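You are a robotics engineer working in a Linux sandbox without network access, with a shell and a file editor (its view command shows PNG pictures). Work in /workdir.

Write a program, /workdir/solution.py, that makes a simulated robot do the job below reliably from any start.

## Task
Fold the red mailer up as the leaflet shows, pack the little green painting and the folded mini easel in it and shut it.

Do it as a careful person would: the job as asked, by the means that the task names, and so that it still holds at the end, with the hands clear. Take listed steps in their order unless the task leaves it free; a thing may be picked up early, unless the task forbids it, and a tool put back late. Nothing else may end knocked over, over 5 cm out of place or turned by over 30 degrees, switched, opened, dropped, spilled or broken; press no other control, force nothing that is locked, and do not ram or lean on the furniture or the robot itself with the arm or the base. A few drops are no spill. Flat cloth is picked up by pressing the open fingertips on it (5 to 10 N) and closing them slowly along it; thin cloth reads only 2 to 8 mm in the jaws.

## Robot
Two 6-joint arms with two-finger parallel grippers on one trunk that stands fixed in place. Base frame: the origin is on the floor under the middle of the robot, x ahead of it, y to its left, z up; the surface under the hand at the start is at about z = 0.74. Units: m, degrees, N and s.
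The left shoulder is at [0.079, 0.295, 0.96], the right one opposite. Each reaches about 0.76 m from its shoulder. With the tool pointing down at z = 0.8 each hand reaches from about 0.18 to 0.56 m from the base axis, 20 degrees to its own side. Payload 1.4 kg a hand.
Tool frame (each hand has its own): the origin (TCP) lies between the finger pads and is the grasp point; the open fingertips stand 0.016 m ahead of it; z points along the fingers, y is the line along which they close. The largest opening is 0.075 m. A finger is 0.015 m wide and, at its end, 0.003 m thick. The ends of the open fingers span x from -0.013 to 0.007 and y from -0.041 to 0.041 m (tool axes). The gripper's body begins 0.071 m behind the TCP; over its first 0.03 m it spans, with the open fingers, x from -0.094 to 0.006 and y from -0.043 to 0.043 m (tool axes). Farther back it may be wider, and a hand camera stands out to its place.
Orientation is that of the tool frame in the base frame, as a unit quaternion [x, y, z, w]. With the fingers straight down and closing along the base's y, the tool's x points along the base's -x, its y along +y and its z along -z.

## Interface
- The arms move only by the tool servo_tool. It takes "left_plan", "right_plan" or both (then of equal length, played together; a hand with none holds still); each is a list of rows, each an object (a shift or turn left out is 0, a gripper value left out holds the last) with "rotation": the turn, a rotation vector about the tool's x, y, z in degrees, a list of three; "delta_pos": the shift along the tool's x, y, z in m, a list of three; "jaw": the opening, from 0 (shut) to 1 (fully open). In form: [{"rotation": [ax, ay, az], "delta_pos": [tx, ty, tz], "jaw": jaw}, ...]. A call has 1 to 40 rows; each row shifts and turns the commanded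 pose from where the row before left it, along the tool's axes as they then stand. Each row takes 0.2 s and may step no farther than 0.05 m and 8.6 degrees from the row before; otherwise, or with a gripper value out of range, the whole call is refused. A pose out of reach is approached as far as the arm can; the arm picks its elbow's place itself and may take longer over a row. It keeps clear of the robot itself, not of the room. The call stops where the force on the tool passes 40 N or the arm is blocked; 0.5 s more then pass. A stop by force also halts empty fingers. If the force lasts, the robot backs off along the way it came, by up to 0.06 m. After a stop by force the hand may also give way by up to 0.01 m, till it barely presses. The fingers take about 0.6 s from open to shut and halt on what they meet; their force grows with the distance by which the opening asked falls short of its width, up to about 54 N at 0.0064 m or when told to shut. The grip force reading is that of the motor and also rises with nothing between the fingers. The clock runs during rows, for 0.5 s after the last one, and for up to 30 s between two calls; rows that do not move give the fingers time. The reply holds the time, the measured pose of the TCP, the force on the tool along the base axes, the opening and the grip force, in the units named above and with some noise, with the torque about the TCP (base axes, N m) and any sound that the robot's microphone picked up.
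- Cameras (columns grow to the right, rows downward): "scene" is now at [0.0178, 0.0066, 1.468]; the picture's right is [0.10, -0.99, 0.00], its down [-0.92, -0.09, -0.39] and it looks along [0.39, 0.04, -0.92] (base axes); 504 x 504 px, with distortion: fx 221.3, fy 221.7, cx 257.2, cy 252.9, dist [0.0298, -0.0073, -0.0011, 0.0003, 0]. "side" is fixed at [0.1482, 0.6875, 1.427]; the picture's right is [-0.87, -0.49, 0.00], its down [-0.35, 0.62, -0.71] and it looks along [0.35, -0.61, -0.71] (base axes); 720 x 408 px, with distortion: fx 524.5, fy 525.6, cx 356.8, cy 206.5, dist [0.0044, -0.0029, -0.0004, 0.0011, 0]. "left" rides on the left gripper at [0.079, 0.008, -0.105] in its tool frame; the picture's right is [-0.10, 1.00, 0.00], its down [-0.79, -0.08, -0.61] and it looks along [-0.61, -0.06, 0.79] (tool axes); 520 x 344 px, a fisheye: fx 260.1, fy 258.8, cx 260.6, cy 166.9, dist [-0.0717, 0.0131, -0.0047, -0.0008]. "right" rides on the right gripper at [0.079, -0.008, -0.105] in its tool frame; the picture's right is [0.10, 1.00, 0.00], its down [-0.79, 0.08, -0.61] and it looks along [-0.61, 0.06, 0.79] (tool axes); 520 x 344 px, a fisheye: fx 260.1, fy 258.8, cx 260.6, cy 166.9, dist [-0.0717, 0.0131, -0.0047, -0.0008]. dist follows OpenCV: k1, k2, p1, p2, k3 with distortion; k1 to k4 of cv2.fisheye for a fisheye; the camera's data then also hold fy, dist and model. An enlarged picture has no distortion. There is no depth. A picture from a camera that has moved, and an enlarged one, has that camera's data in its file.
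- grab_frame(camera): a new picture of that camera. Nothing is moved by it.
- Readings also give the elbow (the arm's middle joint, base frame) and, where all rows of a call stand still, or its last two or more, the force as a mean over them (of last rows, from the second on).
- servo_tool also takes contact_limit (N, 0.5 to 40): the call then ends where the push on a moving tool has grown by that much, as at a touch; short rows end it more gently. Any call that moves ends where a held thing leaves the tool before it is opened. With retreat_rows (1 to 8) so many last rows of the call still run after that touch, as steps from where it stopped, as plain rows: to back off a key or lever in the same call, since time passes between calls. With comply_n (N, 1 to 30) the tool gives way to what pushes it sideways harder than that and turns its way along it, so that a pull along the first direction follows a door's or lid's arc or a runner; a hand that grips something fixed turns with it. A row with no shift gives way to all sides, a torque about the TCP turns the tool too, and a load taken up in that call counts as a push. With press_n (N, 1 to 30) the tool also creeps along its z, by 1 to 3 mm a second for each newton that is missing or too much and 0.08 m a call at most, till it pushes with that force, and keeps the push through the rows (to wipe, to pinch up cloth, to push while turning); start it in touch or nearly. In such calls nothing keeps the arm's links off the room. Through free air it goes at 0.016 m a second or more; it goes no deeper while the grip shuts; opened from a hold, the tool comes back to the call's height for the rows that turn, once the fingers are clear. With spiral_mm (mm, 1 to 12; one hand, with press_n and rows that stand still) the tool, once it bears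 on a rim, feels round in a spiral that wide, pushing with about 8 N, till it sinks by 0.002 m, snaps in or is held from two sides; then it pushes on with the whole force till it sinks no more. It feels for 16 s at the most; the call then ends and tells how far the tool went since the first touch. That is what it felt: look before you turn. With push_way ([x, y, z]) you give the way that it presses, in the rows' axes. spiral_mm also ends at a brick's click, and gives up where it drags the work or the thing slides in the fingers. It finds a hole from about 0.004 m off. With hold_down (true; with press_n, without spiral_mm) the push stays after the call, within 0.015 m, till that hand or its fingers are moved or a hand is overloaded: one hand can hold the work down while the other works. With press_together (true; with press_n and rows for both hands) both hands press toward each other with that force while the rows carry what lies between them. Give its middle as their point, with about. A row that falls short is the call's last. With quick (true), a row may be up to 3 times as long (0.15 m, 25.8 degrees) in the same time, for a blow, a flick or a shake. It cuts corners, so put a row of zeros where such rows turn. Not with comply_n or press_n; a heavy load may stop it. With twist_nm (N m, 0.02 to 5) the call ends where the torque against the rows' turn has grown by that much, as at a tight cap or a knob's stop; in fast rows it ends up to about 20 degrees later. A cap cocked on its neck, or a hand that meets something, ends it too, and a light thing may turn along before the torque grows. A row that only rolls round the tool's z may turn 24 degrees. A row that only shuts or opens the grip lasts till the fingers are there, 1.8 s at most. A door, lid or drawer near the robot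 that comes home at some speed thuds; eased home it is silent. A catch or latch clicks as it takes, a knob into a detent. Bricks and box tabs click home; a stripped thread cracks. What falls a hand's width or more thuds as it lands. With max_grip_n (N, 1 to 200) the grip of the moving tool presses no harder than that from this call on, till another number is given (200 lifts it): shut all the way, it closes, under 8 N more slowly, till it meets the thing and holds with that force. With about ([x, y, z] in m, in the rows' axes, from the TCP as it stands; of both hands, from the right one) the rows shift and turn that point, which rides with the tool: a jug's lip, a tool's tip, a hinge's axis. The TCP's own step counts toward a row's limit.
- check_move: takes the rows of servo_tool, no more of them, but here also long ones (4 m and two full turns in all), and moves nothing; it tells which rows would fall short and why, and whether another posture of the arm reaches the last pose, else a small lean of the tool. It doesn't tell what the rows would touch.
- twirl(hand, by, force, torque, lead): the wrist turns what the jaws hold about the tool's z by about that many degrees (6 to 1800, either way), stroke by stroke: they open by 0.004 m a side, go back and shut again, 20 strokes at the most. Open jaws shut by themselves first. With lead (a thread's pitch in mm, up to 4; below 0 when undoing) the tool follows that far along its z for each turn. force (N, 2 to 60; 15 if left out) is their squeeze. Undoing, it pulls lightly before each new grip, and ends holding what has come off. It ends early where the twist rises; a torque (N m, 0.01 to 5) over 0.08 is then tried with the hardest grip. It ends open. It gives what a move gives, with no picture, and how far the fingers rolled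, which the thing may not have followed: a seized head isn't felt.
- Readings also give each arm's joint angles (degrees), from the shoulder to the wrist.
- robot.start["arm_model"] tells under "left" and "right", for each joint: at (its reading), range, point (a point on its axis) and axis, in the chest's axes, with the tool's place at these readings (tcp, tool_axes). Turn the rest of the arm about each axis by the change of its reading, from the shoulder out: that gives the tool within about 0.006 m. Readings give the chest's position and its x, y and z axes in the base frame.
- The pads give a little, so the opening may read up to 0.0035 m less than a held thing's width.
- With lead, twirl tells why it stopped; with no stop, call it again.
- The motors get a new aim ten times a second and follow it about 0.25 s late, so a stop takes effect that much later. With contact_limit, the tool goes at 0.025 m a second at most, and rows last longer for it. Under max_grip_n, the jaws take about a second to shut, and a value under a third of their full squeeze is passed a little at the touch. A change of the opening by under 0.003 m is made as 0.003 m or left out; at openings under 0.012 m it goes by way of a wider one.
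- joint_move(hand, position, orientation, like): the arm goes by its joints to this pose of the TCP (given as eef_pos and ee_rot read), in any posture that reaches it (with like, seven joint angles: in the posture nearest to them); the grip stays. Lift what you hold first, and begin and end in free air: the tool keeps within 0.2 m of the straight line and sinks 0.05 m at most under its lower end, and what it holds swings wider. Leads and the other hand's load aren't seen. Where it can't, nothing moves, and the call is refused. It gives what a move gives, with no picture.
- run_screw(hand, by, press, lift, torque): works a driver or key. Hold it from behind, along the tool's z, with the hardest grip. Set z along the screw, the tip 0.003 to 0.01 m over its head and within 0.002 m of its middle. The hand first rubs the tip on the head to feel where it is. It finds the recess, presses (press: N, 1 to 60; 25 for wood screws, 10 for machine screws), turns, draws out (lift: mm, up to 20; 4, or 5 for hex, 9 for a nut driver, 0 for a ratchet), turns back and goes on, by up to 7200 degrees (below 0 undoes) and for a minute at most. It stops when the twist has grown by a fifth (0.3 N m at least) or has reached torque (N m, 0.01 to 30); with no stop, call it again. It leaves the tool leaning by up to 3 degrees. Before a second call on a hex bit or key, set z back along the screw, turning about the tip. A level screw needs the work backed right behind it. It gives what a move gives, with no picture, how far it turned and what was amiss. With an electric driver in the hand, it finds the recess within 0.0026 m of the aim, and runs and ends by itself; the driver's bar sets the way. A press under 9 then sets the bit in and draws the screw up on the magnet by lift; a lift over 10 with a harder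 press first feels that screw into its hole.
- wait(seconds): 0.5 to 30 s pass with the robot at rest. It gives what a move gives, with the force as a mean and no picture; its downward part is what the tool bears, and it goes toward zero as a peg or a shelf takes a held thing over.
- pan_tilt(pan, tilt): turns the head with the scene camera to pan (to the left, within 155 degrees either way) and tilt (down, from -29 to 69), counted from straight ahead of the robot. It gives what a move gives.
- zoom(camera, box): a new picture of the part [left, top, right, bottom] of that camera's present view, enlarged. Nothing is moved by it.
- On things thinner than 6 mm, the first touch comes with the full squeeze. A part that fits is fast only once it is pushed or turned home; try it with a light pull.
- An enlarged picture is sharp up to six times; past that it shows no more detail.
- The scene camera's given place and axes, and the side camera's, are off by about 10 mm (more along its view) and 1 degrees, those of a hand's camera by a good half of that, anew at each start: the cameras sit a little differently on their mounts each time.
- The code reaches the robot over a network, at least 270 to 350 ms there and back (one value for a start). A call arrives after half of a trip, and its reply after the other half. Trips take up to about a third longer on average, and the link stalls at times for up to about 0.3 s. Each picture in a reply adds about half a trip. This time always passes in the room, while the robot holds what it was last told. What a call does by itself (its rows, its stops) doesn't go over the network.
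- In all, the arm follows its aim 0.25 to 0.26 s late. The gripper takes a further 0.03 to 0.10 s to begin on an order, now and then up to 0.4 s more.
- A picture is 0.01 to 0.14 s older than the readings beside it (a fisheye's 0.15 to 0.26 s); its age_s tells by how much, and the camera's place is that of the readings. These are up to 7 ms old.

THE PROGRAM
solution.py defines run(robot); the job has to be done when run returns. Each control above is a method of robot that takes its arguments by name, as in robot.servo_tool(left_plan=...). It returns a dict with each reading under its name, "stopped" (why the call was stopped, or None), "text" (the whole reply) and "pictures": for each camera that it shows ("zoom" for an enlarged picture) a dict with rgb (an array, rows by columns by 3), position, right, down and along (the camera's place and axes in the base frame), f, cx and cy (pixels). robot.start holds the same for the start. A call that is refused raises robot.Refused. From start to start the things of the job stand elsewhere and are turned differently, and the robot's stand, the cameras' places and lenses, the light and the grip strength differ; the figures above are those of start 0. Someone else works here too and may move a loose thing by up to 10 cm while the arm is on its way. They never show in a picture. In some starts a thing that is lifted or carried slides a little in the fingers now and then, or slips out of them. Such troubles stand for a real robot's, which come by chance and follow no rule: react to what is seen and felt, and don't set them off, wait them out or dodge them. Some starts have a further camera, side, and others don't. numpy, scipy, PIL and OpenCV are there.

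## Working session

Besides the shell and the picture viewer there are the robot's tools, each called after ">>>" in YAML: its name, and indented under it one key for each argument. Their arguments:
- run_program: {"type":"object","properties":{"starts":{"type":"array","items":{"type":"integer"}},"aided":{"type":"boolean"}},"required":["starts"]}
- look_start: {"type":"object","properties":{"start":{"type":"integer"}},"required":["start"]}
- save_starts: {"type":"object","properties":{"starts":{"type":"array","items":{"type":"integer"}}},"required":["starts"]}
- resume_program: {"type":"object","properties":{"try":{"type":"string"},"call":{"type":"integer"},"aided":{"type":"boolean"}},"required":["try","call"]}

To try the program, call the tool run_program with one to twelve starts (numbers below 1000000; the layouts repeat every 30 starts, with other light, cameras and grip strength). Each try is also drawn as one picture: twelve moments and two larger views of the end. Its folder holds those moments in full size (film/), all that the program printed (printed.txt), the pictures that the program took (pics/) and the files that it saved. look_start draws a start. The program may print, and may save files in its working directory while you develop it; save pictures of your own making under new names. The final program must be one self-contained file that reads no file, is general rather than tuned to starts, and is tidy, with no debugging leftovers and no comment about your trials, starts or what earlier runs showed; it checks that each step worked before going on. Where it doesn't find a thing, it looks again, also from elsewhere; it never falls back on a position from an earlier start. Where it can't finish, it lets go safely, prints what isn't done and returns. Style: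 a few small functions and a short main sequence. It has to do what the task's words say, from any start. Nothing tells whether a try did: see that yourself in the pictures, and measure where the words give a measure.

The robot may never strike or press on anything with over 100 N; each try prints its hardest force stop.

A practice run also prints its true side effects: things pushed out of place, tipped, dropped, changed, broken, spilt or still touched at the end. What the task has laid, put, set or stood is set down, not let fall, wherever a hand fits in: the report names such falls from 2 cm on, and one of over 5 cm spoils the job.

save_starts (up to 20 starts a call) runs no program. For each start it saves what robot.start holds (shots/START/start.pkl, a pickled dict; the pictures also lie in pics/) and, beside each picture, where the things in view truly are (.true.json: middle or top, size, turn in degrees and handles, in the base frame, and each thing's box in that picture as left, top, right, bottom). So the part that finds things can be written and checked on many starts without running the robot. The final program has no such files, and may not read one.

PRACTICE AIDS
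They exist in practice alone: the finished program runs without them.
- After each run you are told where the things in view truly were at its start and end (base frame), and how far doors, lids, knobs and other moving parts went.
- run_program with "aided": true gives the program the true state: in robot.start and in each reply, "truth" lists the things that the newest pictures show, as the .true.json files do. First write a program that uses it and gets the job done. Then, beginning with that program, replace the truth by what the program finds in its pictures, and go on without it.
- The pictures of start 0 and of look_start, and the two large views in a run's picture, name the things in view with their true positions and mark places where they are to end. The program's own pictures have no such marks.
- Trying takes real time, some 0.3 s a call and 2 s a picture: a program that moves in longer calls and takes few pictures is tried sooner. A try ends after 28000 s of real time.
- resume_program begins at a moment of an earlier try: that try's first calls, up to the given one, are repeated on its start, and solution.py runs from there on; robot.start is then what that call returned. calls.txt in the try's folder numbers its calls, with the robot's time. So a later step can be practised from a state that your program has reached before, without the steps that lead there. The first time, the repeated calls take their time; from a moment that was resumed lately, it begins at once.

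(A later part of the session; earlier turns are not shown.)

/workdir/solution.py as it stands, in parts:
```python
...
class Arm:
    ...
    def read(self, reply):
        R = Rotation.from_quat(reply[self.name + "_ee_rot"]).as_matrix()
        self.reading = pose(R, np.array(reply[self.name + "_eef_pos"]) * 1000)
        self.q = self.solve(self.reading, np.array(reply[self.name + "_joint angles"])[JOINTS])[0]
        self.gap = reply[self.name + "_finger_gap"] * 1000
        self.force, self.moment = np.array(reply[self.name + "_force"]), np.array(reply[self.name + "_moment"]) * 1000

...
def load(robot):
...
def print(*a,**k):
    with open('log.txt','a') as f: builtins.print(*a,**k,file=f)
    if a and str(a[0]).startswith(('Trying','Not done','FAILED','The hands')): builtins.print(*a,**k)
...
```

View /workdir/tmp/a.png

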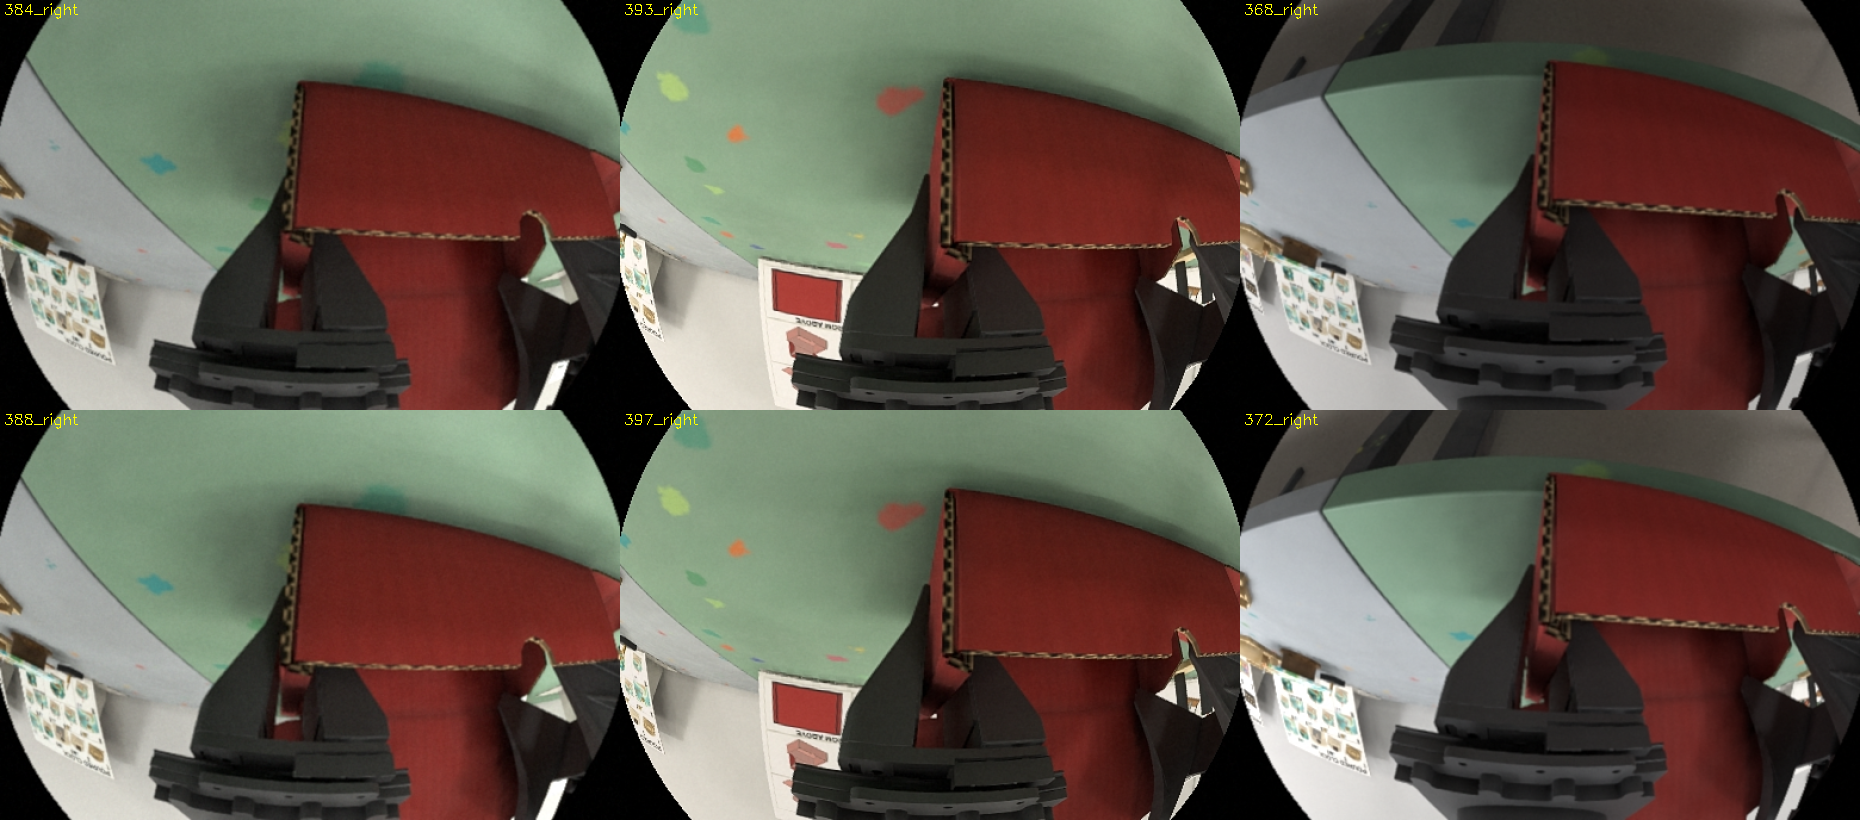

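```bash
cd /workdir && cat > tmp/x.py <<'E'
exec(open('dev/v.py').read())
for d in sorted(glob.glob('runs/09[2-7]_*')+glob.glob('runs/103_*')):
    o=[]
    for f in sorted(glob.glob(d+'/look_*.pkl')):
        tag,pics,corr,before,exp,(box,ang),(B,A)=pickle.load(open(f,'rb'))
        if tag=='fold_first_side' and 'back' in exp or tag=='slide_tray': o.append('%s b%.1f/%.1f f%.1f'%(tag[0],ang['back'],A.get('back',0),A.get('front',0)))
    if o: print(d[5:],' | '.join(o[:3]))
E
python3 tmp/x.py; grep -n "def hold_ears" -A20 runs/092_start38/solution.py; for k in 60 63; do tail -22 runs/103_start$k/log.txt | cut -c1-110| grep -v "^   \.  |"; done
```

```text
092_start33 f b72.8/72.2 f88.4 | f b82.7/81.1 f88.2
092_start38 f b71.7/71.4 f89.6 | f b84.1/83.4 f87.3
092_start40 f b76.3/73.2 f88.0 | f b81.1/86.1 f88.2
092_start42 f b80.1/81.4 f87.9 | f b89.8/88.6 f87.5
092_start44 f b86.0/84.4 f87.6
096_start42 f b81.4/81.2 f87.1
097_start42 f b91.0/91.8 f87.5 | s b88.9/89.8 f86.1 | s b88.7/89.1 f89.1
103_start60 f b90.7/91.9 f87.7 | s b88.5/90.2 f86.7 | s b88.7/89.8 f89.3
103_start62 f b88.3/88.8 f87.3 | s b88.9/89.7 f86.6 | s b89.0/89.7 f89.3
103_start63 f b91.5/92.4 f87.2 | s b88.8/89.7 f86.1 | s b88.6/89.2 f89.2
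103_start65 f b89.5/90.4 f87.6 | f b91.7/92.2 f86.2 | f b91.6/92.4 f82.8
103_start69 f b91.4/92.4 f87.2
103_start70 f b90.9/91.7 f87.0 | f b91.8/92.4 f85.4 | f b91.7/92.4 f87.5
103_start81 f b91.6/92.4 f87.0 | f b44.2/44.6 f46.5 | f b91.4/92.1 f85.2
103_start86 f b91.2/92.4 f87.5 | f b91.3/92.4 f81.6 | f b90.0/91.3 f88.0
1178:def hold_ears(rig, arm):
1179-    """Draw the back wall up by its ear and bear on both ears of this side, which keeps both walls up."""
1180-    for end in ENDS:
1181-        ready_ear(rig, arm, end)
1182-    at, first = partial(on_ear, BACK, (102, 112.5), 69), rig.angles["back"]
1183-    rig.travel({arm: at(first, off=12).raised(60)})
1184-    rig.go(arm, at(first, off=12), pace=30)
1185-    rig.go(arm, *[at(first + t * (97 - first), 8 + 5 * t, 9.5 * t, roll=-12 * min(1, 2 * t))
1186-                  for t in np.linspace(0, 1, 7)], pace=7)
1187-    rig.go(arm, at(92).shifted(-5 * V).pushing(-24 * UP - V), pace=5)
1188-    for _ in range(5):
1189-        off_middle = rig.box[:3, 0] @ arm.moment / max(arm.force[2], 8)
1190-        log('off', off_middle, end=' ')
1191-        g = rig.aim(arm)
1192-        if abs(off_middle) < 22:
1193-            rig.go(arm, g.shifted(2 * V).pushing(-24 * UP).opened(g.gap + 3.5), rest=2)    # eases both walls to upright
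1194-            return
1195-        rig.go(arm, replace(g, R=spin(U * off_middle / 70) @ g.R), pace=4, rest=1)
1196-    raise Failed("the fingers do not bear on both ears")
1197-
1198-
#31 shut_lid 0 0 y0    lt:106/84 | g 74 4 f 3 1
#32 let_go_lid -1 0 y-1    rt:102/90 lt:108/84 | g 5 74 f 12 10
#33 let_go_lid 0 1 y-0    lt:107/84 rt:104/90 | g 75 5 f 11 11
#34 fold_flap -0 -0 y-0    lt:107/84 rt:105/90 | g 75 5 f 0 0
   . front=90 rw=103 lw=172 li=95 | R[0 -3 0] f[1 -3 -1] g57.0 L[-3 -1 3] f[-2 -1 10] g4.9
   . lid=3 flap=115 | R[0 1 0] f[1 -4 4] g57.4 L[-4 -2 2] f[0 -2 7] g4.2
#35 fold_flap 1 2 y1  flap=107  lt:106/84 rt:106/90 | g 35 4 f 6 11
#36 let_go_lid 0 -1 y-0    lt:105/84 rt:106/90 | g 35 74 f 4 3
   . lid=8 flap=112 lw=104 | R[0 -4 -1] f[-2 2 4] g34.6 L[1 -2 -4] f[1 -1 16] g0.0
   . back=91 lid=14 flap=116 | R[-2 -3 2] f[0 1 4] g34.6 L[1 -2 -4] f[1 0 16] g0.0
   . lid=27 | R[-1 -2 2] f[-1 1 4] g37.2 L[1 -2 -4] f[1 -1 15] g0.0
   . lid=40 | R[-2 -3 4] f[3 -2 7] g38.0 L[1 -2 -4] f[1 1 15] g0.0
   . back=90 lid=54 | R[-1 -3 3] f[-1 -2 2] g41.0 L[1 -2 -4] f[0 0 16] g0.0
   . lid=62 | R[-1 -3 1] f[1 -3 4] g41.0 L[1 -2 -4] f[2 0 15] g0.0
   . lid=68 | R[-1 -3 0] f[0 -2 4] g41.0 L[1 -2 -4] f[2 1 16] g0.0
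   . lid=72 | R[0 -3 0] f[0 -3 3] g41.0 L[1 -2 -4] f[2 1 16] g0.0
   . lid=76 flap=100 | R[4 -8 -5] f[0 -1 2] g63.5 L[0 -2 -4] f[1 1 16] g0.0
   . back=91 lid=92 flap=88 | R[8 -11 -5] f[9 -5 24] g62.7 L[0 1 -1] f[0 0 -1] g0.0
#37 check_shut 1 -0 y1  flap=82 rfe=98 rbe=96 rw=90 lw=90  rt:107/89 lt:105/84 rw:90/102 lw:90/103 | g 63 0 f 
lid 111.26
#28 let_go_lid -2 0 y-1    lt:100/82 | g 4 75 f 10 10
#29 let_go_lid 0 1 y-1    lt:100/82 rt:100/86 | g 75 5 f 8 12
#30 fold_flap -0 -0 y0  flap=6 lw=165  lt:102/82 rt:100/86 | g 75 5 f 0 0
   . front=90 back=90 rw=104 lw=172 | R[2 -2 0] f[1 -2 0] g58.0 L[-4 0 3] f[0 0 11] g4.8
   . flap=116 | R[1 0 -2] f[2 -4 5] g58.0 L[-5 0 3] f[2 1 8] g4.4
   . lid=4 | R[1 0 -2] f[0 -2 3] g34.8 L[-4 2 3] f[1 -1 10] g4.4
#31 fold_flap 1 3 y1  flap=111  lt:102/82 rt:101/86 | g 35 4 f 7 12
#32 let_go_lid 0 -1 y0  flap=117  lt:104/82 rt:101/86 | g 35 75 f 3 2
   >> stopped in row 2 (right hand): the held thing left the tool; the commanded pose is now the measured onet
   . lw=104 | R[0 -4 -2] f[0 -1 5] g34.4 L[0 0 -4] f[0 2 13] g0.0
   . back=91 lid=15 | R[0 -3 0] f[0 1 4] g34.4 L[0 0 -4] f[0 2 13] g0.0
   . lid=28 | R[1 -4 -1] f[0 0 5] g37.2 L[0 0 -4] f[0 1 13] g0.0
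   . lid=41 | R[1 -4 0] f[2 -3 7] g38.0 L[0 0 -4] f[1 1 13] g0.0
   . back=90 lid=55 flap=112 | R[2 -4 -1] f[-2 -1 3] g41.2 L[1 1 -4] f[0 2 14] g0.0
   . lid=63 | R[2 -3 -3] f[0 -2 4] g41.2 L[1 1 -4] f[0 1 14] g0.0
   . lid=68 | R[2 -3 -4] f[0 -3 3] g41.2 L[1 1 -4] f[-1 2 14] g0.0
   . lid=71 | R[3 -3 -4] f[0 -2 2] g41.2 L[1 1 -4] f[0 2 13] g0.0
   . back=91 lid=77 flap=100 | R[4 -2 -6] f[1 -2 3] g60.4 L[1 1 -4] f[0 1 15] g0.0
   . lid=81 | R[-4 9 2] f[0 1 13] g63.6 L[2 1 -3] f[0 0 -2] g0.0
#33 check_shut -0 1 y2  rw=90 lw=90  rt:102/86 lt:105/82 rw:90/104 lw:90/103 | g 63 0 f 13 17
lid 83.26
```

```bash
cd /workdir && wc -l src/*.py && cat src/l_tray.py
```

```text
   88 src/a_geo.py
  165 src/b_arm.py
   61 src/c_model.py
  126 src/d_rig.py
   49 src/e_cam.py
  200 src/f_track.py
   56 src/g_items.py
  107 src/h_survey.py
  133 src/i_goods.py
   84 src/j_drag.py
  107 src/k_crease.py
  181 src/l_tray.py
  168 src/m_lid.py
   84 src/n_main.py
 1609 total


# ---------------------------------------------------------------- putting up the tray

def front_grip(angle, gap, height=32):
    slant = max(angle, 78)
    return goal(on("front", (48, -56.5 - height, CARD / 2), front=angle), (-0.5, cos(slant), -sin(slant)), U, gap=gap)


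def pinch_front(rig, arm):
    """Stand the front wall up between the fingers, and hold the mailer by it."""
    g = front_grip(rig.angles["front"], 40, 42).shifted(-5 * V)
    rig.go(arm, g.raised(90), g.raised(40), pace=40)
    rig.go(arm, g, pace=12)
    rig.go(arm, front_grip(60, 26, 38), front_grip(75, 14, 34), front_grip(88, 8), pace=7)
    rig.go(arm, front_grip(88, 0), front_grip(88, 0).pushing(-10 * UP), rest=2)
    require(1 < arm.gap < 5, "the front wall is not between the fingers")


def let_go_front(rig, arm):
    rig.go(arm, front_grip(88, 0), front_grip(88, 12), rest=2)
    rig.go(arm, front_grip(88, 12, 75), pace=12)
    rise(rig, arm)


def hold_ears(rig, arm):
    """Draw the back wall up by its ear and bear on both ears of this side, which keeps both walls up."""
    for end in ENDS:
        ready_ear(rig, arm, end)
    at, first = partial(on_ear, BACK, (104, 112.5), 74), rig.angles["back"]
    rig.travel({arm: at(first, off=12).raised(60)})
    rig.go(arm, at(first, off=12), pace=30)
    rig.go(arm, *[at(first + t * (94 - first), 8 + 6 * t, 8.5 * t, roll=-10 * min(1, 2 * t))
                  for t in np.linspace(0, 1, 7)], pace=7)
    for roll in (-5, -3, -1.5, 0, 1.5, 3, 4.5):    # lower the free finger till it takes its share on the front ear
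        g = at(91, roll=roll).pushing(-26 * UP - 2.5 * V)
        rig.go(arm, replace(g, contact=np.multiply(g.contact, (1, ramp(roll, 0, -5), 1))), pace=5)
        log('off', rig.box[:3, 0] @ arm.moment / max(arm.force[2], 8), end=' ')
        if rig.box[:3, 0] @ arm.moment <= 5 * arm.force[2]:
            return
    raise Failed("the fingers do not bear on both ears")


def side_grip(z, gap, v=-8, pitch=25):
    return goal((85, v, z), (0, sin(pitch), -cos(pitch)), gap=gap)


def push_ears(rig, arm):
    """Push both ears of this side well in, since one that splays out blocks the side wall."""
    def at(u):
        return goal((u, 0, 24), (-cos(50), 0, -sin(50)), -UP, gap=54)

    rig.travel({arm: at(122).raised(70)})
    rig.go(arm, at(122), pace=25)
    rig.go(arm, at(58).pushing(-3 * U), pace=12, rest=2)
    rig.go(arm, at(110), at(130).raised(75), pace=25)


def straddle(u, z, gap, pitch=25, lean=0):
    """Fingers either side of a side wall, the inner one at (u, z)."""
    along = -sin(lean), sin(pitch) * cos(lean), -cos(pitch) * cos(lean)
    return goal((u, -8, z), along, gap=gap, point=(0, gap / 2 + 1, 0))


def raise_side(rig, arm):
    """Get a finger under a side wall's curled end and swing the whole side upright."""
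    def at(angle):
        late = ramp(angle, 35, 90)
        r = 81 + 19 * late
        return straddle(92 + r * cos(angle), r * sin(angle), 50 * late ** 2, 25 * late, 55 - 50 * late)

    under = [straddle(u, z, 0, 0, 55) for u, z in ((232, 2), (203, 2), (192, 12), (176, 14))]
    rig.travel({arm: under[0].raised(90)})
    rig.go(arm, under[0].raised(20), pace=40)
    rig.go(arm, under[0], *[g.pushing(-2 * U) for g in under[1:]], pace=7)
    rig.go(arm, *[at(a).pushing(2 * (UP * cos(a + 20) - U * sin(a + 20))) for a in range(20, 91, 10)])


def rolling(angle):
    """One finger on the inner wall, `angle` past upright, and the other outside the outer wall."""
    r = np.interp(angle, (0, 45, 90, 150), (40, 38, 40, 51))
    u = 88.2 - 6.8 * ramp(angle, 0, 90) - r * sin(angle) + 3 * cos(angle)
    return straddle(u, 60.4 + r * cos(angle) + 3 * sin(angle), 50 if angle <= 90 else 90 - u, 25, 5 * ramp(angle, 165, 120))


def roll_side(rig, arm):
    """Roll the inner wall over the ears, and pinch it to the outer wall."""
    rig.go(arm, *map(rolling, range(15, 151, 15)), pace=12)
    rig.go(arm, straddle(64, 10, 26), straddle(74, 13, 16), straddle(84, 16, 0), rest=4)
    note(rig, 'rolled', arm.name)
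    require(5 < arm.gap < 13, f"the {arm.name} inner wall does not come down")


def seat_side(rig, arm):
    """Stroke the pinched side wall down till its tabs click into their slots, and press on its top.

    A front or back wall that leans is in the way of that, so the other hand rocks them between strokes."""
    other = rig.other(arm)
    held = rig.aim(other)
    for rock, squeeze in ((0, 7), (7, 7), (-7, 7), (14, 12), (0, 12)):
        rig.both({arm: [side_grip(17, 0).pushing(-(squeeze + 7) * UP)], other: [held.shifted(rock * V)]})
        rig.grip(arm, 0, squeeze)
        rig.both({arm: [rig.aim(arm).shifted(-3 * UP)], other: [held]}, pace=3)
        note(rig, 'stroke', arm.name)
        rig.go(arm, side_grip(14, 0))
        rig.grip(arm, 12)
        if "click" in rig.heard:
            break
        rig.go(arm, side_grip(20, 12))
        rig.grip(arm, 0)
    rig.go(arm, side_grip(14, 24), side_grip(75, 24), pace=15)
    require("click" in rig.heard, f"the tabs of the {arm.name} side wall do not click home")
    rig.go(arm, side_grip(75, 4), pace=15, rest=1)
    rig.go(arm, side_grip(65, 4), pace=6)
    rig.press(arm, side_grip(64, 4), 25, pace=6, rest=2)
    rig.go(arm, side_grip(65, 4), side_grip(80, 4), pace=15)


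def fold_side(rig, arm):
    push_ears(rig, arm)
    raise_side(rig, arm)
    note(rig, 'raised', arm.name)
    rig.heard = ""
    roll_side(rig, arm)
    seat_side(rig, arm)
    rig.angles.update({f"{arm.name} {part}": 90 for part in ("front ear", "back ear", "outer", "top", "inner")})


def hold_side(rig, arm):
    rig.travel({arm: side_grip(85, 26)})
    rig.go(arm, side_grip(25, 26), side_grip(25, 0), side_grip(25, 0).pushing(-8 * UP), pace=12)
    require(5 < arm.gap < 13, f"the {arm.name} side wall is not between the fingers")


def slide_tray(rig, arm, place):
    """Slide the tray over the table by the side wall that the hand holds."""
    held = rig.aim(arm)
    rig.go(arm, held.pushing(-2 * UP))
    rig.box = place
    rig.go(arm, held.pushing(-2 * UP), held, pace=12)
    look(rig)


def let_go_side(rig, arm):
    rig.grip(arm, 20)
    rig.go(arm, rig.aim(arm).raised(70), pace=15)
    rise(rig, arm)


def fold_first_side(rig):
    """Stand the front and back walls up, and lock them with the right side wall."""
    keep_in_reach(rig)
    hold_down(rig, rig.left, 45, 15)
    pinch_front(rig, rig.right)
    rise(rig, rig.left)
    confirm(rig, {"front": 88})
    hold_ears(rig, rig.left)
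    let_go_front(rig, rig.right)
    confirm(rig, {"back": 90, "front": 88}, 0.92)
    fold_side(rig, rig.right)


def fold_second_side(rig):
    hold_side(rig, rig.right)
    rise(rig, rig.left)
    slide_tray(rig, rig.right, pose(p=(0, -105, 0)) @ work_place(rig, REACH))    # clear of what stands on the left
    fold_side(rig, rig.left)
    rise(rig, rig.left)
    slide_tray(rig, rig.right, work_place(rig, REACH))
    let_go_side(rig, rig.right)
    confirm(rig, {"left outer": 90, "right outer": 90}, 0.9)


def straighten_tray(rig, arm):
    """Slide the tray back to its place by the front wall, if it has strayed."""
    if not lies_at(rig, work_place(rig, REACH), 1.6):
        rig.travel({arm: front_grip(90, 30, 110)})
        rig.go(arm, front_grip(90, 30), front_grip(90, 0), pace=12, rest=2)
        slide_tray(rig, arm, work_place(rig, REACH))
        let_go_front(rig, arm)
        look(rig)
```

```bash
cd /workdir && cat src/a_geo.py src/b_arm.py src/d_rig.py src/n_main.py
```

```text
"""Fold the red mailer, pack the painting and the easel in it and shut it.

Lengths are in millimetres and angles in degrees. The mailer's own frame has its origin
under the middle of its base: u runs to its right wall, v to its lid and z up. Hand
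motions are written for the right hand in that frame and mirrored for the left one.
"""
import re
from dataclasses import dataclass, replace
from functools import partial
from itertools import product

import cv2
import numpy as np
from scipy.optimize import least_squares
from scipy.spatial import ConvexHull
from scipy.spatial.transform import Rotation

UP = np.array([0.0, 0.0, 1.0])


class Failed(Exception):
    """A step could not be done."""


def require(condition, complaint):
    if not condition:
        raise Failed(complaint)


# ---------------------------------------------------------------- geometry

def unit(v):
    v = np.asarray(v, float)
    return v / np.linalg.norm(v, axis=-1, keepdims=True).clip(1e-12)


def cos(a):
    return np.cos(np.radians(a))


def sin(a):
    return np.sin(np.radians(a))


def wrap(a, period=360):
    return (a + period / 2) % period - period / 2


def ramp(x, none, full):
    return np.clip((x - none) / (full - none), 0, 1)


def spin(w):
    """Rotation matrix of a rotation vector in degrees."""
    return cv2.Rodrigues(np.radians(np.asarray(w, float)))[0]


def unspin(R):
    return Rotation.from_matrix(R).as_rotvec(degrees=True)


def pose(R=np.eye(3), p=(0, 0, 0)):
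    T = np.eye(4)
    T[:3, :3], T[:3, 3] = R, p
    return T


def planar(x, y, yaw, z=0.0):
    return pose(spin(UP * yaw), (x, y, z))


def inverse(T):
    return pose(T[:3, :3].T, -T[:3, :3].T @ T[:3, 3])


def apply(T, points):
    return np.asarray(points, float) @ T[:3, :3].T + T[:3, 3]


def axes(z, x):
    """Right-handed axes with this z, and x as near to the given one as it can be."""
    z, x = unit(z), np.asarray(x, float)
    x = unit(x - z * (x @ z))
    return np.stack([x, np.cross(z, x), z], 1)


def yaw_of(T):
    return np.degrees(np.arctan2(T[1, 0], T[0, 0]))
# ---------------------------------------------------------------- arms

JOINTS = [0, 1, 3, 4, 5, 6]
STIFFNESS = np.radians([450e3, 330e3, 330e3, 20e3, 18e3, 10e3])    # N mm per degree
FRICTION_LAG = np.array([0.0, 0.25, 0.25, 0.5, 0.5, 0.8])
TIP = np.array([0.0, 0.0, 16.0])
FULL_GAP = 75.0
STAND_EDGE = np.array([150.0, 790.0])


@dataclass
class Goal:
    """A place for the point between the fingertips, and a force to exert at `contact` (tool axes, from there)."""
    at: np.ndarray
    R: np.ndarray
    push: np.ndarray
    gap: float
    contact: tuple = (0, 0, 0)

    def moved(self, T):
        return replace(self, at=apply(T, self.at), R=T[:3, :3] @ self.R, push=T[:3, :3] @ self.push)

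    def shifted(self, by):
        return replace(self, at=self.at + by)

    def pushing(self, force):
        return replace(self, push=force)

    def opened(self, gap):
        return replace(self, gap=gap)

    def raised(self, by):
        return self.shifted(by * UP).pushing(np.zeros(3))

    def backed(self, by):
        return self.shifted(-by * self.R[:, 2]).pushing(np.zeros(3))

    def toward(self, other, t):
        blend = {name: (1 - t) * np.array(getattr(self, name)) + t * np.array(getattr(other, name))
                 for name in ("at", "push", "gap", "contact")}
        return Goal(R=self.R @ spin(t * unspin(self.R.T @ other.R)), **blend)


def goal(at, z=(0, 0, -1), x=(0, -1, 0), push=(0, 0, 0), gap=0.0, point=(0, 0, 0)):
    """Fingers along z, camera toward x, and `point` (tool axes, from the tips) at `at`."""
    R = axes(z, x)
    return Goal(np.asarray(at, float) - R @ np.asarray(point, float), R, np.asarray(push, float), gap, point)


class Arm:
    """Kinematics of one arm, and what is known of the errors in its readings."""

    def __init__(self, name, start):
        model = start["arm_model"][name]
        chest = pose(np.array(start["chest axes"]).T, np.array(start["chest position"]) * 1000)
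        self.name, self.side = name, 1 if name == "right" else -1
        self.zero = np.array(model["at"])[JOINTS]
        self.limits = np.array(model["range"])[JOINTS].T
        self.points = apply(chest, np.array(model["point"])[JOINTS] * 1000)
        self.axes = unit(np.array(model["axis"])[JOINTS]) @ chest[:3, :3].T
        tool = Rotation.from_matrix(np.array(model["tool_axes"]).T).as_matrix()
        self.tool = chest @ pose(tool, np.array(model["tcp"]) * 1000)
        self.offsets, self.shift, self.lag, self.effort = np.zeros(6), np.zeros(3), np.zeros(6), 1.0
        self.read(start)
        self.anchor()
        self.mount = self.given_mount = inverse(self.reading) @ View(start["pictures"][name]).pose

    def bearing(self, point):
        x, y = point[:2] - self.points[0][:2]
        return np.degrees(np.arctan2(y, x))

    def chain(self, q):
        """Tool pose, joint axes and joint points at the joint angles q."""
        R, p, joint_axes, joint_points = np.eye(3), np.zeros(3), [], []
        for axis, point, angle in zip(self.axes, self.points, q - self.zero):
            joint_axes.append(R @ axis)
            joint_points.append(R @ point + p)
            turn = spin(axis * angle)
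            p, R = p + R @ (point - turn @ point), R @ turn
        return pose(R, p) @ self.tool, np.array(joint_axes), np.array(joint_points)

    def solve(self, target, q):
        """Joint angles for a tool pose, from the guess q, and whether they reach it."""
        for _ in range(40):
            T, joint_axes, joint_points = self.chain(q)
            miss = np.r_[target[:3, 3] - T[:3, 3], 3 * unspin(target[:3, :3] @ T[:3, :3].T)]
            if np.abs(miss).max() < 0.03:
                break
            J = np.vstack([np.radians(np.cross(joint_axes, T[:3, 3] - joint_points)).T, 3 * joint_axes.T])
            step = np.linalg.solve(J.T @ J + 0.003 * np.eye(6), J.T @ miss)
            q = np.clip(q + step * min(1, 20 / np.abs(step).max()), *self.limits)
        return q, np.linalg.norm(miss) < 1

    def posture(self, g, guess=(0, 40, 100, 45, 90, 0)):
        """True joint angles that put the fingers at a goal in the base frame."""
        return self.solve(pose(g.R, g.at - g.R @ TIP - self.shift), np.array(guess, float))

    def reaches(self, *goals, bend=37):
        """Whether the arm gets there with its elbow neither straight nor folded, and its camera clear of the robot's stand."""
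        for q, reached in map(self.posture, goals):
            clearance = np.linalg.norm(((self.chain(q)[0] @ self.mount)[[0, 2], 3] - STAND_EDGE).clip(0))
            if not reached or np.abs(q - self.limits).min() < 5 or not bend < q[2] < 147 or clearance < 65:
                return False
        return True

    def read(self, reply):
        R = Rotation.from_quat(reply[self.name + "_ee_rot"]).as_matrix()
        self.reading = pose(R, np.array(reply[self.name + "_eef_pos"]) * 1000)
        self.q = self.solve(self.reading, np.array(reply[self.name + "_joint angles"])[JOINTS])[0]
        self.gap = reply[self.name + "_finger_gap"] * 1000
        self.force, self.moment = np.array(reply[self.name + "_force"]), np.array(reply[self.name + "_moment"]) * 1000

    def true_pose(self, q=None):
        return pose(p=self.shift) @ self.chain((self.q if q is None else q) + self.offsets)[0]

    def anchor(self, gap=FULL_GAP):
        """Take the measured pose as the commanded one, as the robot does after a stop."""
        T = self.true_pose()
        self.command, self.aimed, self.adrift = self.reading, self.q + self.offsets, True
        self.goal = Goal(apply(T, TIP), T[:3, :3], np.zeros(3), gap)

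    def row(self, g):
        """The servo row to a nearby goal, allowing for the joints' give and friction."""
        q, reached = self.posture(g, self.aimed)
        if not reached:
            raise Failed(f"the {self.name} hand cannot reach {g.at.round()}")
        T, joint_axes, joint_points = self.chain(q)
        torque = np.cross(joint_axes, apply(T, TIP + g.contact) - joint_points) @ g.push * self.effort
        self.lag = np.clip(self.lag + 2 * (q - self.aimed), -FRICTION_LAG, FRICTION_LAG)
        sent = np.clip(q + torque / STIFFNESS + self.lag - self.offsets, self.limits[0] + 0.5, self.limits[1] - 0.5)
        command = self.chain(sent)[0]
        step = inverse(self.command) @ command
        self.command, self.aimed, self.goal = command, q, g
        return {"delta_pos": (step[:3, 3] / 1000).tolist(), "rotation": unspin(step[:3, :3]).tolist(),
                "jaw": float(np.clip(g.gap / FULL_GAP, 0, 1))}

    def nearest(self, g, guess):
        """The goal itself, or the nearest to it that the arm can reach."""
        T = pose(p=self.shift) @ self.chain(np.clip(self.posture(g, guess)[0], *(self.limits + [[2], [-2]])))[0]
        return replace(g, at=apply(T, TIP), R=T[:3, :3])

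    def detour(self, first, last):
        """Goals from one to another through free air, with the wrist turning the way that it can."""
        start = self.posture(first, self.aimed)[0]
        end, reached = self.posture(last)
        if not reached:
            raise Failed(f"the {self.name} hand cannot reach {last.at.round()}")
        goals = []
        for t in np.linspace(0, 1, 9)[1:-1]:
            q = start + t * (end - start)
            goals.append(self.nearest(replace(first.toward(last, t), R=self.chain(q)[0][:3, :3]), q))
        return goals + [last]

    def path(self, goals, pace):
        """Goals no farther apart than `pace` along straight lines through the given ones."""
        path, last = [], self.goal
        for g in goals:
            turn = np.linalg.norm(unspin(last.R.T @ g.R))
            length = np.linalg.norm(g.at - last.at) + 1.5 * np.linalg.norm(g.push - last.push)
            n = int(max(length / pace, turn / min(5.5, pace / 2), abs(g.gap - last.gap) / min(20, 2 * pace))) + 1
            path += [last.toward(g, (i + 1) / n) for i in range(n)]
            last = g
        return path


# ---------------------------------------------------------------- moving

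FORCE_CEILING = 30.0


def mirrored(g, side):
    flip, swap = np.array([side, 1, 1]), np.array([1, side, 1])
    return Goal(g.at * flip, g.R * flip[:, None] * swap, g.push * flip, g.gap, g.contact * swap)


class Rig:
    """The robot, and what is known of the mailer: its frame `box` and its crease angles."""

    def __init__(self, robot):
        self.robot = robot
        self.right, self.left = self.arms = [Arm(name, robot.start) for name in ("right", "left")]
        self.box, self.angles = np.eye(4), dict.fromkeys(CREASES, 0.0)
        self.head, self.correction, self.tints = robot.start["pictures"]["scene"], np.eye(4), {}
        self.heard, self.near, self.far, self.used_ears = "", 0, 0, set()

    def other(self, arm):
        return self.left if arm is self.right else self.right

    def take(self, reply):
        for arm in self.arms:
            arm.read(reply)
        self.heard += reply["text"]
        return reply

    def send(self, paths):
        """Play one call's worth of goals, and return why the robot stopped, if it did."""
        before = {arm: vars(arm).copy() for arm in paths}
        try:
            rows = {arm.name + "_plan": [arm.row(g) for g in path] for arm, path in paths.items()}
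            reply = self.take(self.robot.servo_tool(**rows))
        except (Failed, self.robot.Refused) as error:
            for arm, state in before.items():
                vars(arm).update(state)
            raise Failed(str(error)) from error
        for arm in paths:
            arm.adrift |= "out of reach" in reply["text"]
        short = max(map(float, re.findall(r"short by (\d+\.\d+) m", reply["text"])), default=0)
        return reply["stopped"] or ("a hand cannot get where it should" if short > 0.012 else None)

    def play(self, plans, pace, rest=0, patience=4):
        """Take the arms through their goals (base frame) together, then stand for `rest` rows."""
        paths = {arm: arm.path(goals, pace) for arm, goals in plans.items()}
        length = max(map(len, paths.values())) + rest
        paths = {arm: path + path[-1:] * (length - len(path)) for arm, path in paths.items()}
        for first in range(0, length, 40):
            stop = self.send({arm: path[first:first + 40] for arm, path in paths.items()})
            if stop:
                row = min(first + min(map(int, re.findall(r"row (\d+)", stop)), default=1), length) - 1
                self.regain({arm: paths[arm][row] if arm in paths else arm.goal for arm in self.arms}, stop, patience)
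                self.play({arm: path[row:] for arm, path in paths.items()}, pace, 0, patience - 1)
                return

    def regain(self, goals, stop, patience):
        """Take up the pushes that a stop has ended, more gently, unless a hand has run into something."""
        for arm, g in goals.items():
            arm.anchor(g.gap)
            arm.effort *= 0.8 if "force" in stop and arm.name in stop else 1
        pressing = any(arm.name in stop and np.linalg.norm(g.push) > 5 for arm, g in goals.items())
        require(patience and (pressing or "held thing" in stop), stop)
        self.play({arm: [g] for arm, g in goals.items()}, 12, patience=patience - 1)

    def grip(self, arm, gap, force=200):
        """Move the jaws alone; they keep to this squeeze till the next such call."""
        self.take(self.robot.servo_tool(**{arm.name + "_plan": [{"jaw": gap / FULL_GAP}]}, max_grip_n=force))
        arm.goal = arm.goal.opened(gap)

    def placed(self, arm, goals):
        return [mirrored(g, arm.side).moved(self.box) for g in goals]

    def go(self, arm, *goals, pace=10, rest=0):
        self.play({arm: self.placed(arm, goals)}, pace, rest)

    def both(self, plans, pace=10, rest=0):
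        self.play({arm: self.placed(arm, goals) for arm, goals in plans.items()}, pace, rest)

    def press(self, arm, g, force, pace=8, rest=0):
        """Bear down at a goal with this force, or with less where the robot's limit is near."""
        self.go(arm, g.pushing(g.push - force / 2 * UP), pace=pace)
        spare = (FORCE_CEILING - np.linalg.norm(arm.force)) / 1.2
        self.go(arm, g.pushing(g.push - min(force, force / 2 + spare) * UP), pace=pace, rest=rest)

    def travel(self, ends):
        self.fly({arm: self.placed(arm, [g])[0] for arm, g in ends.items()})

    def fly(self, ends, rest=0):
        """Take the arms through free air to these goals (base frame)."""
        self.play({arm: arm.detour(arm.goal, g) for arm, g in ends.items()}, 40, rest)
        for arm in ends:
            if arm.adrift or np.linalg.norm(apply(arm.true_pose(), TIP) - arm.goal.at) > 6:
                self.reset(arm)

    def reset(self, arm):
        """Send the commanded pose outright, since rows only say how it changes."""
        self.take(self.robot.joint_move(
            hand=arm.name, position=(arm.command[:3, 3] / 1000).tolist(), like=np.insert(arm.q, 2, 0).tolist(),
            orientation=Rotation.from_matrix(arm.command[:3, :3]).as_quat().tolist()))
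        arm.adrift, arm.effort = False, 1.0

    def aim(self, arm):
        """The arm's present goal, in the terms that `go` takes."""
        return mirrored(arm.goal.moved(inverse(self.box)), arm.side)

    def tip(self, arm, point=(0, 0, 0)):
        """Where the fingertips are measured to be, in the terms that `go` takes."""
        point = TIP + np.multiply(point, [1, arm.side, 1])
        return apply(inverse(self.box) @ arm.true_pose(), point) * [arm.side, 1, 1]

    def picture(self, camera):
        return self.robot.grab_frame(camera=camera)["pictures"][camera]

    def overhead(self, centre, half):
        """An enlarged view from the head of a square of the table."""
        corners = View(self.head, self.correction).pixels(level_grid(centre, half, half)).reshape(-1, 2)
        corners = corners.clip(0, self.head["rgb"].shape[1::-1])
        reply = self.robot.zoom(camera="scene", box=[*corners.min(0).tolist(), *corners.max(0).tolist()])
        return View(reply["pictures"]["zoom"], self.correction)

    def hand_view(self, arm):
        view = View(self.picture(arm.name))
        view.pose = arm.true_pose() @ arm.mount
        return view


# ---------------------------------------------------------------- the job

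def let_go(rig):
    """Set down or release whatever the hands hold, and take them away."""
    for arm in sorted(rig.arms, key=lambda arm: -arm.goal.push[2]):
        g = arm.goal
        if g.gap == 0 and arm.gap > 20:
            set_down(rig, arm, g.raised(TABLE + 4 - g.at[2]))
        elif g.at[2] < TABLE + 100 or np.linalg.norm(g.push):
            rig.play({arm: [arm.nearest(g.raised(3), arm.aimed)]}, 7)
            rig.grip(arm, max(g.gap, 24))
            g = arm.goal.backed(70)
            rig.play({arm: [arm.nearest(g.raised(lift), arm.aimed) for lift in (6, 60)]}, 15)
    park(rig, *rig.arms)


def sprung_back(angles):
    """About where the creases that have been folded come to rest when they are let go."""
    rests = {"lid": 50, "flap": 55, "left wing": 103, "right wing": 103}
    if angles["right outer"] < 80:
        rests.update(front=50, back=38)
    return {name: min(angle, rests.get(name, 90)) for name, angle in angles.items() if angle > 8}


def attempt(rig, step, *args, tries=5):
    """Do a step, which raises Failed unless it has worked; if so, let go, look again and retry."""
    for _ in range(tries - 1):
        try:
            return step(rig, *args)
        except Failed as complaint:
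            print(f"Trying again: {complaint}.")
        let_go(rig)
        look(rig, sprung_back(rig.angles))
    return step(rig, *args)


def make_room(rig):
    find_blank(rig)
    attempt(rig, calibrate_arms)
    survey_table(rig)
    attempt(rig, put_aside, PAINTING, -480)
    attempt(rig, put_aside, EASEL, -390)
    survey_table(rig)
    attempt(rig, drag_blank, work_place(rig, FRONT_REACH))
    attempt(rig, calibrate_arms)


def fold_tray(rig):
    for end in (FRONT, BACK):
        for arm in rig.arms:
            attempt(rig, crease_ear, arm, end)
    for arm in rig.arms:
        attempt(rig, curl_side, arm)
    for end in (BACK, FRONT):
        attempt(rig, crease_wall, rig.right, end)
    attempt(rig, fold_first_side)
    attempt(rig, fold_second_side)


def pack_goods(rig):
    for item in (PAINTING, EASEL):
        attempt(rig, pack, item)


def shut_mailer(rig):
    attempt(rig, shut_lid)


def run(robot):
    rig = Rig(robot)
    undone = ["folding the mailer", "packing the painting and the easel", "shutting the lid"]
    try:
        make_room(rig)
        for stage in (fold_tray, pack_goods, shut_mailer):
            stage(rig)
            undone.pop(0)
    except Failed as complaint:
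        print(f"Not done: {', '.join(undone)}, because {complaint}.")
    try:
        let_go(rig)
    except Failed as complaint:
        print(f"The hands could not be taken away, because {complaint}.")
```

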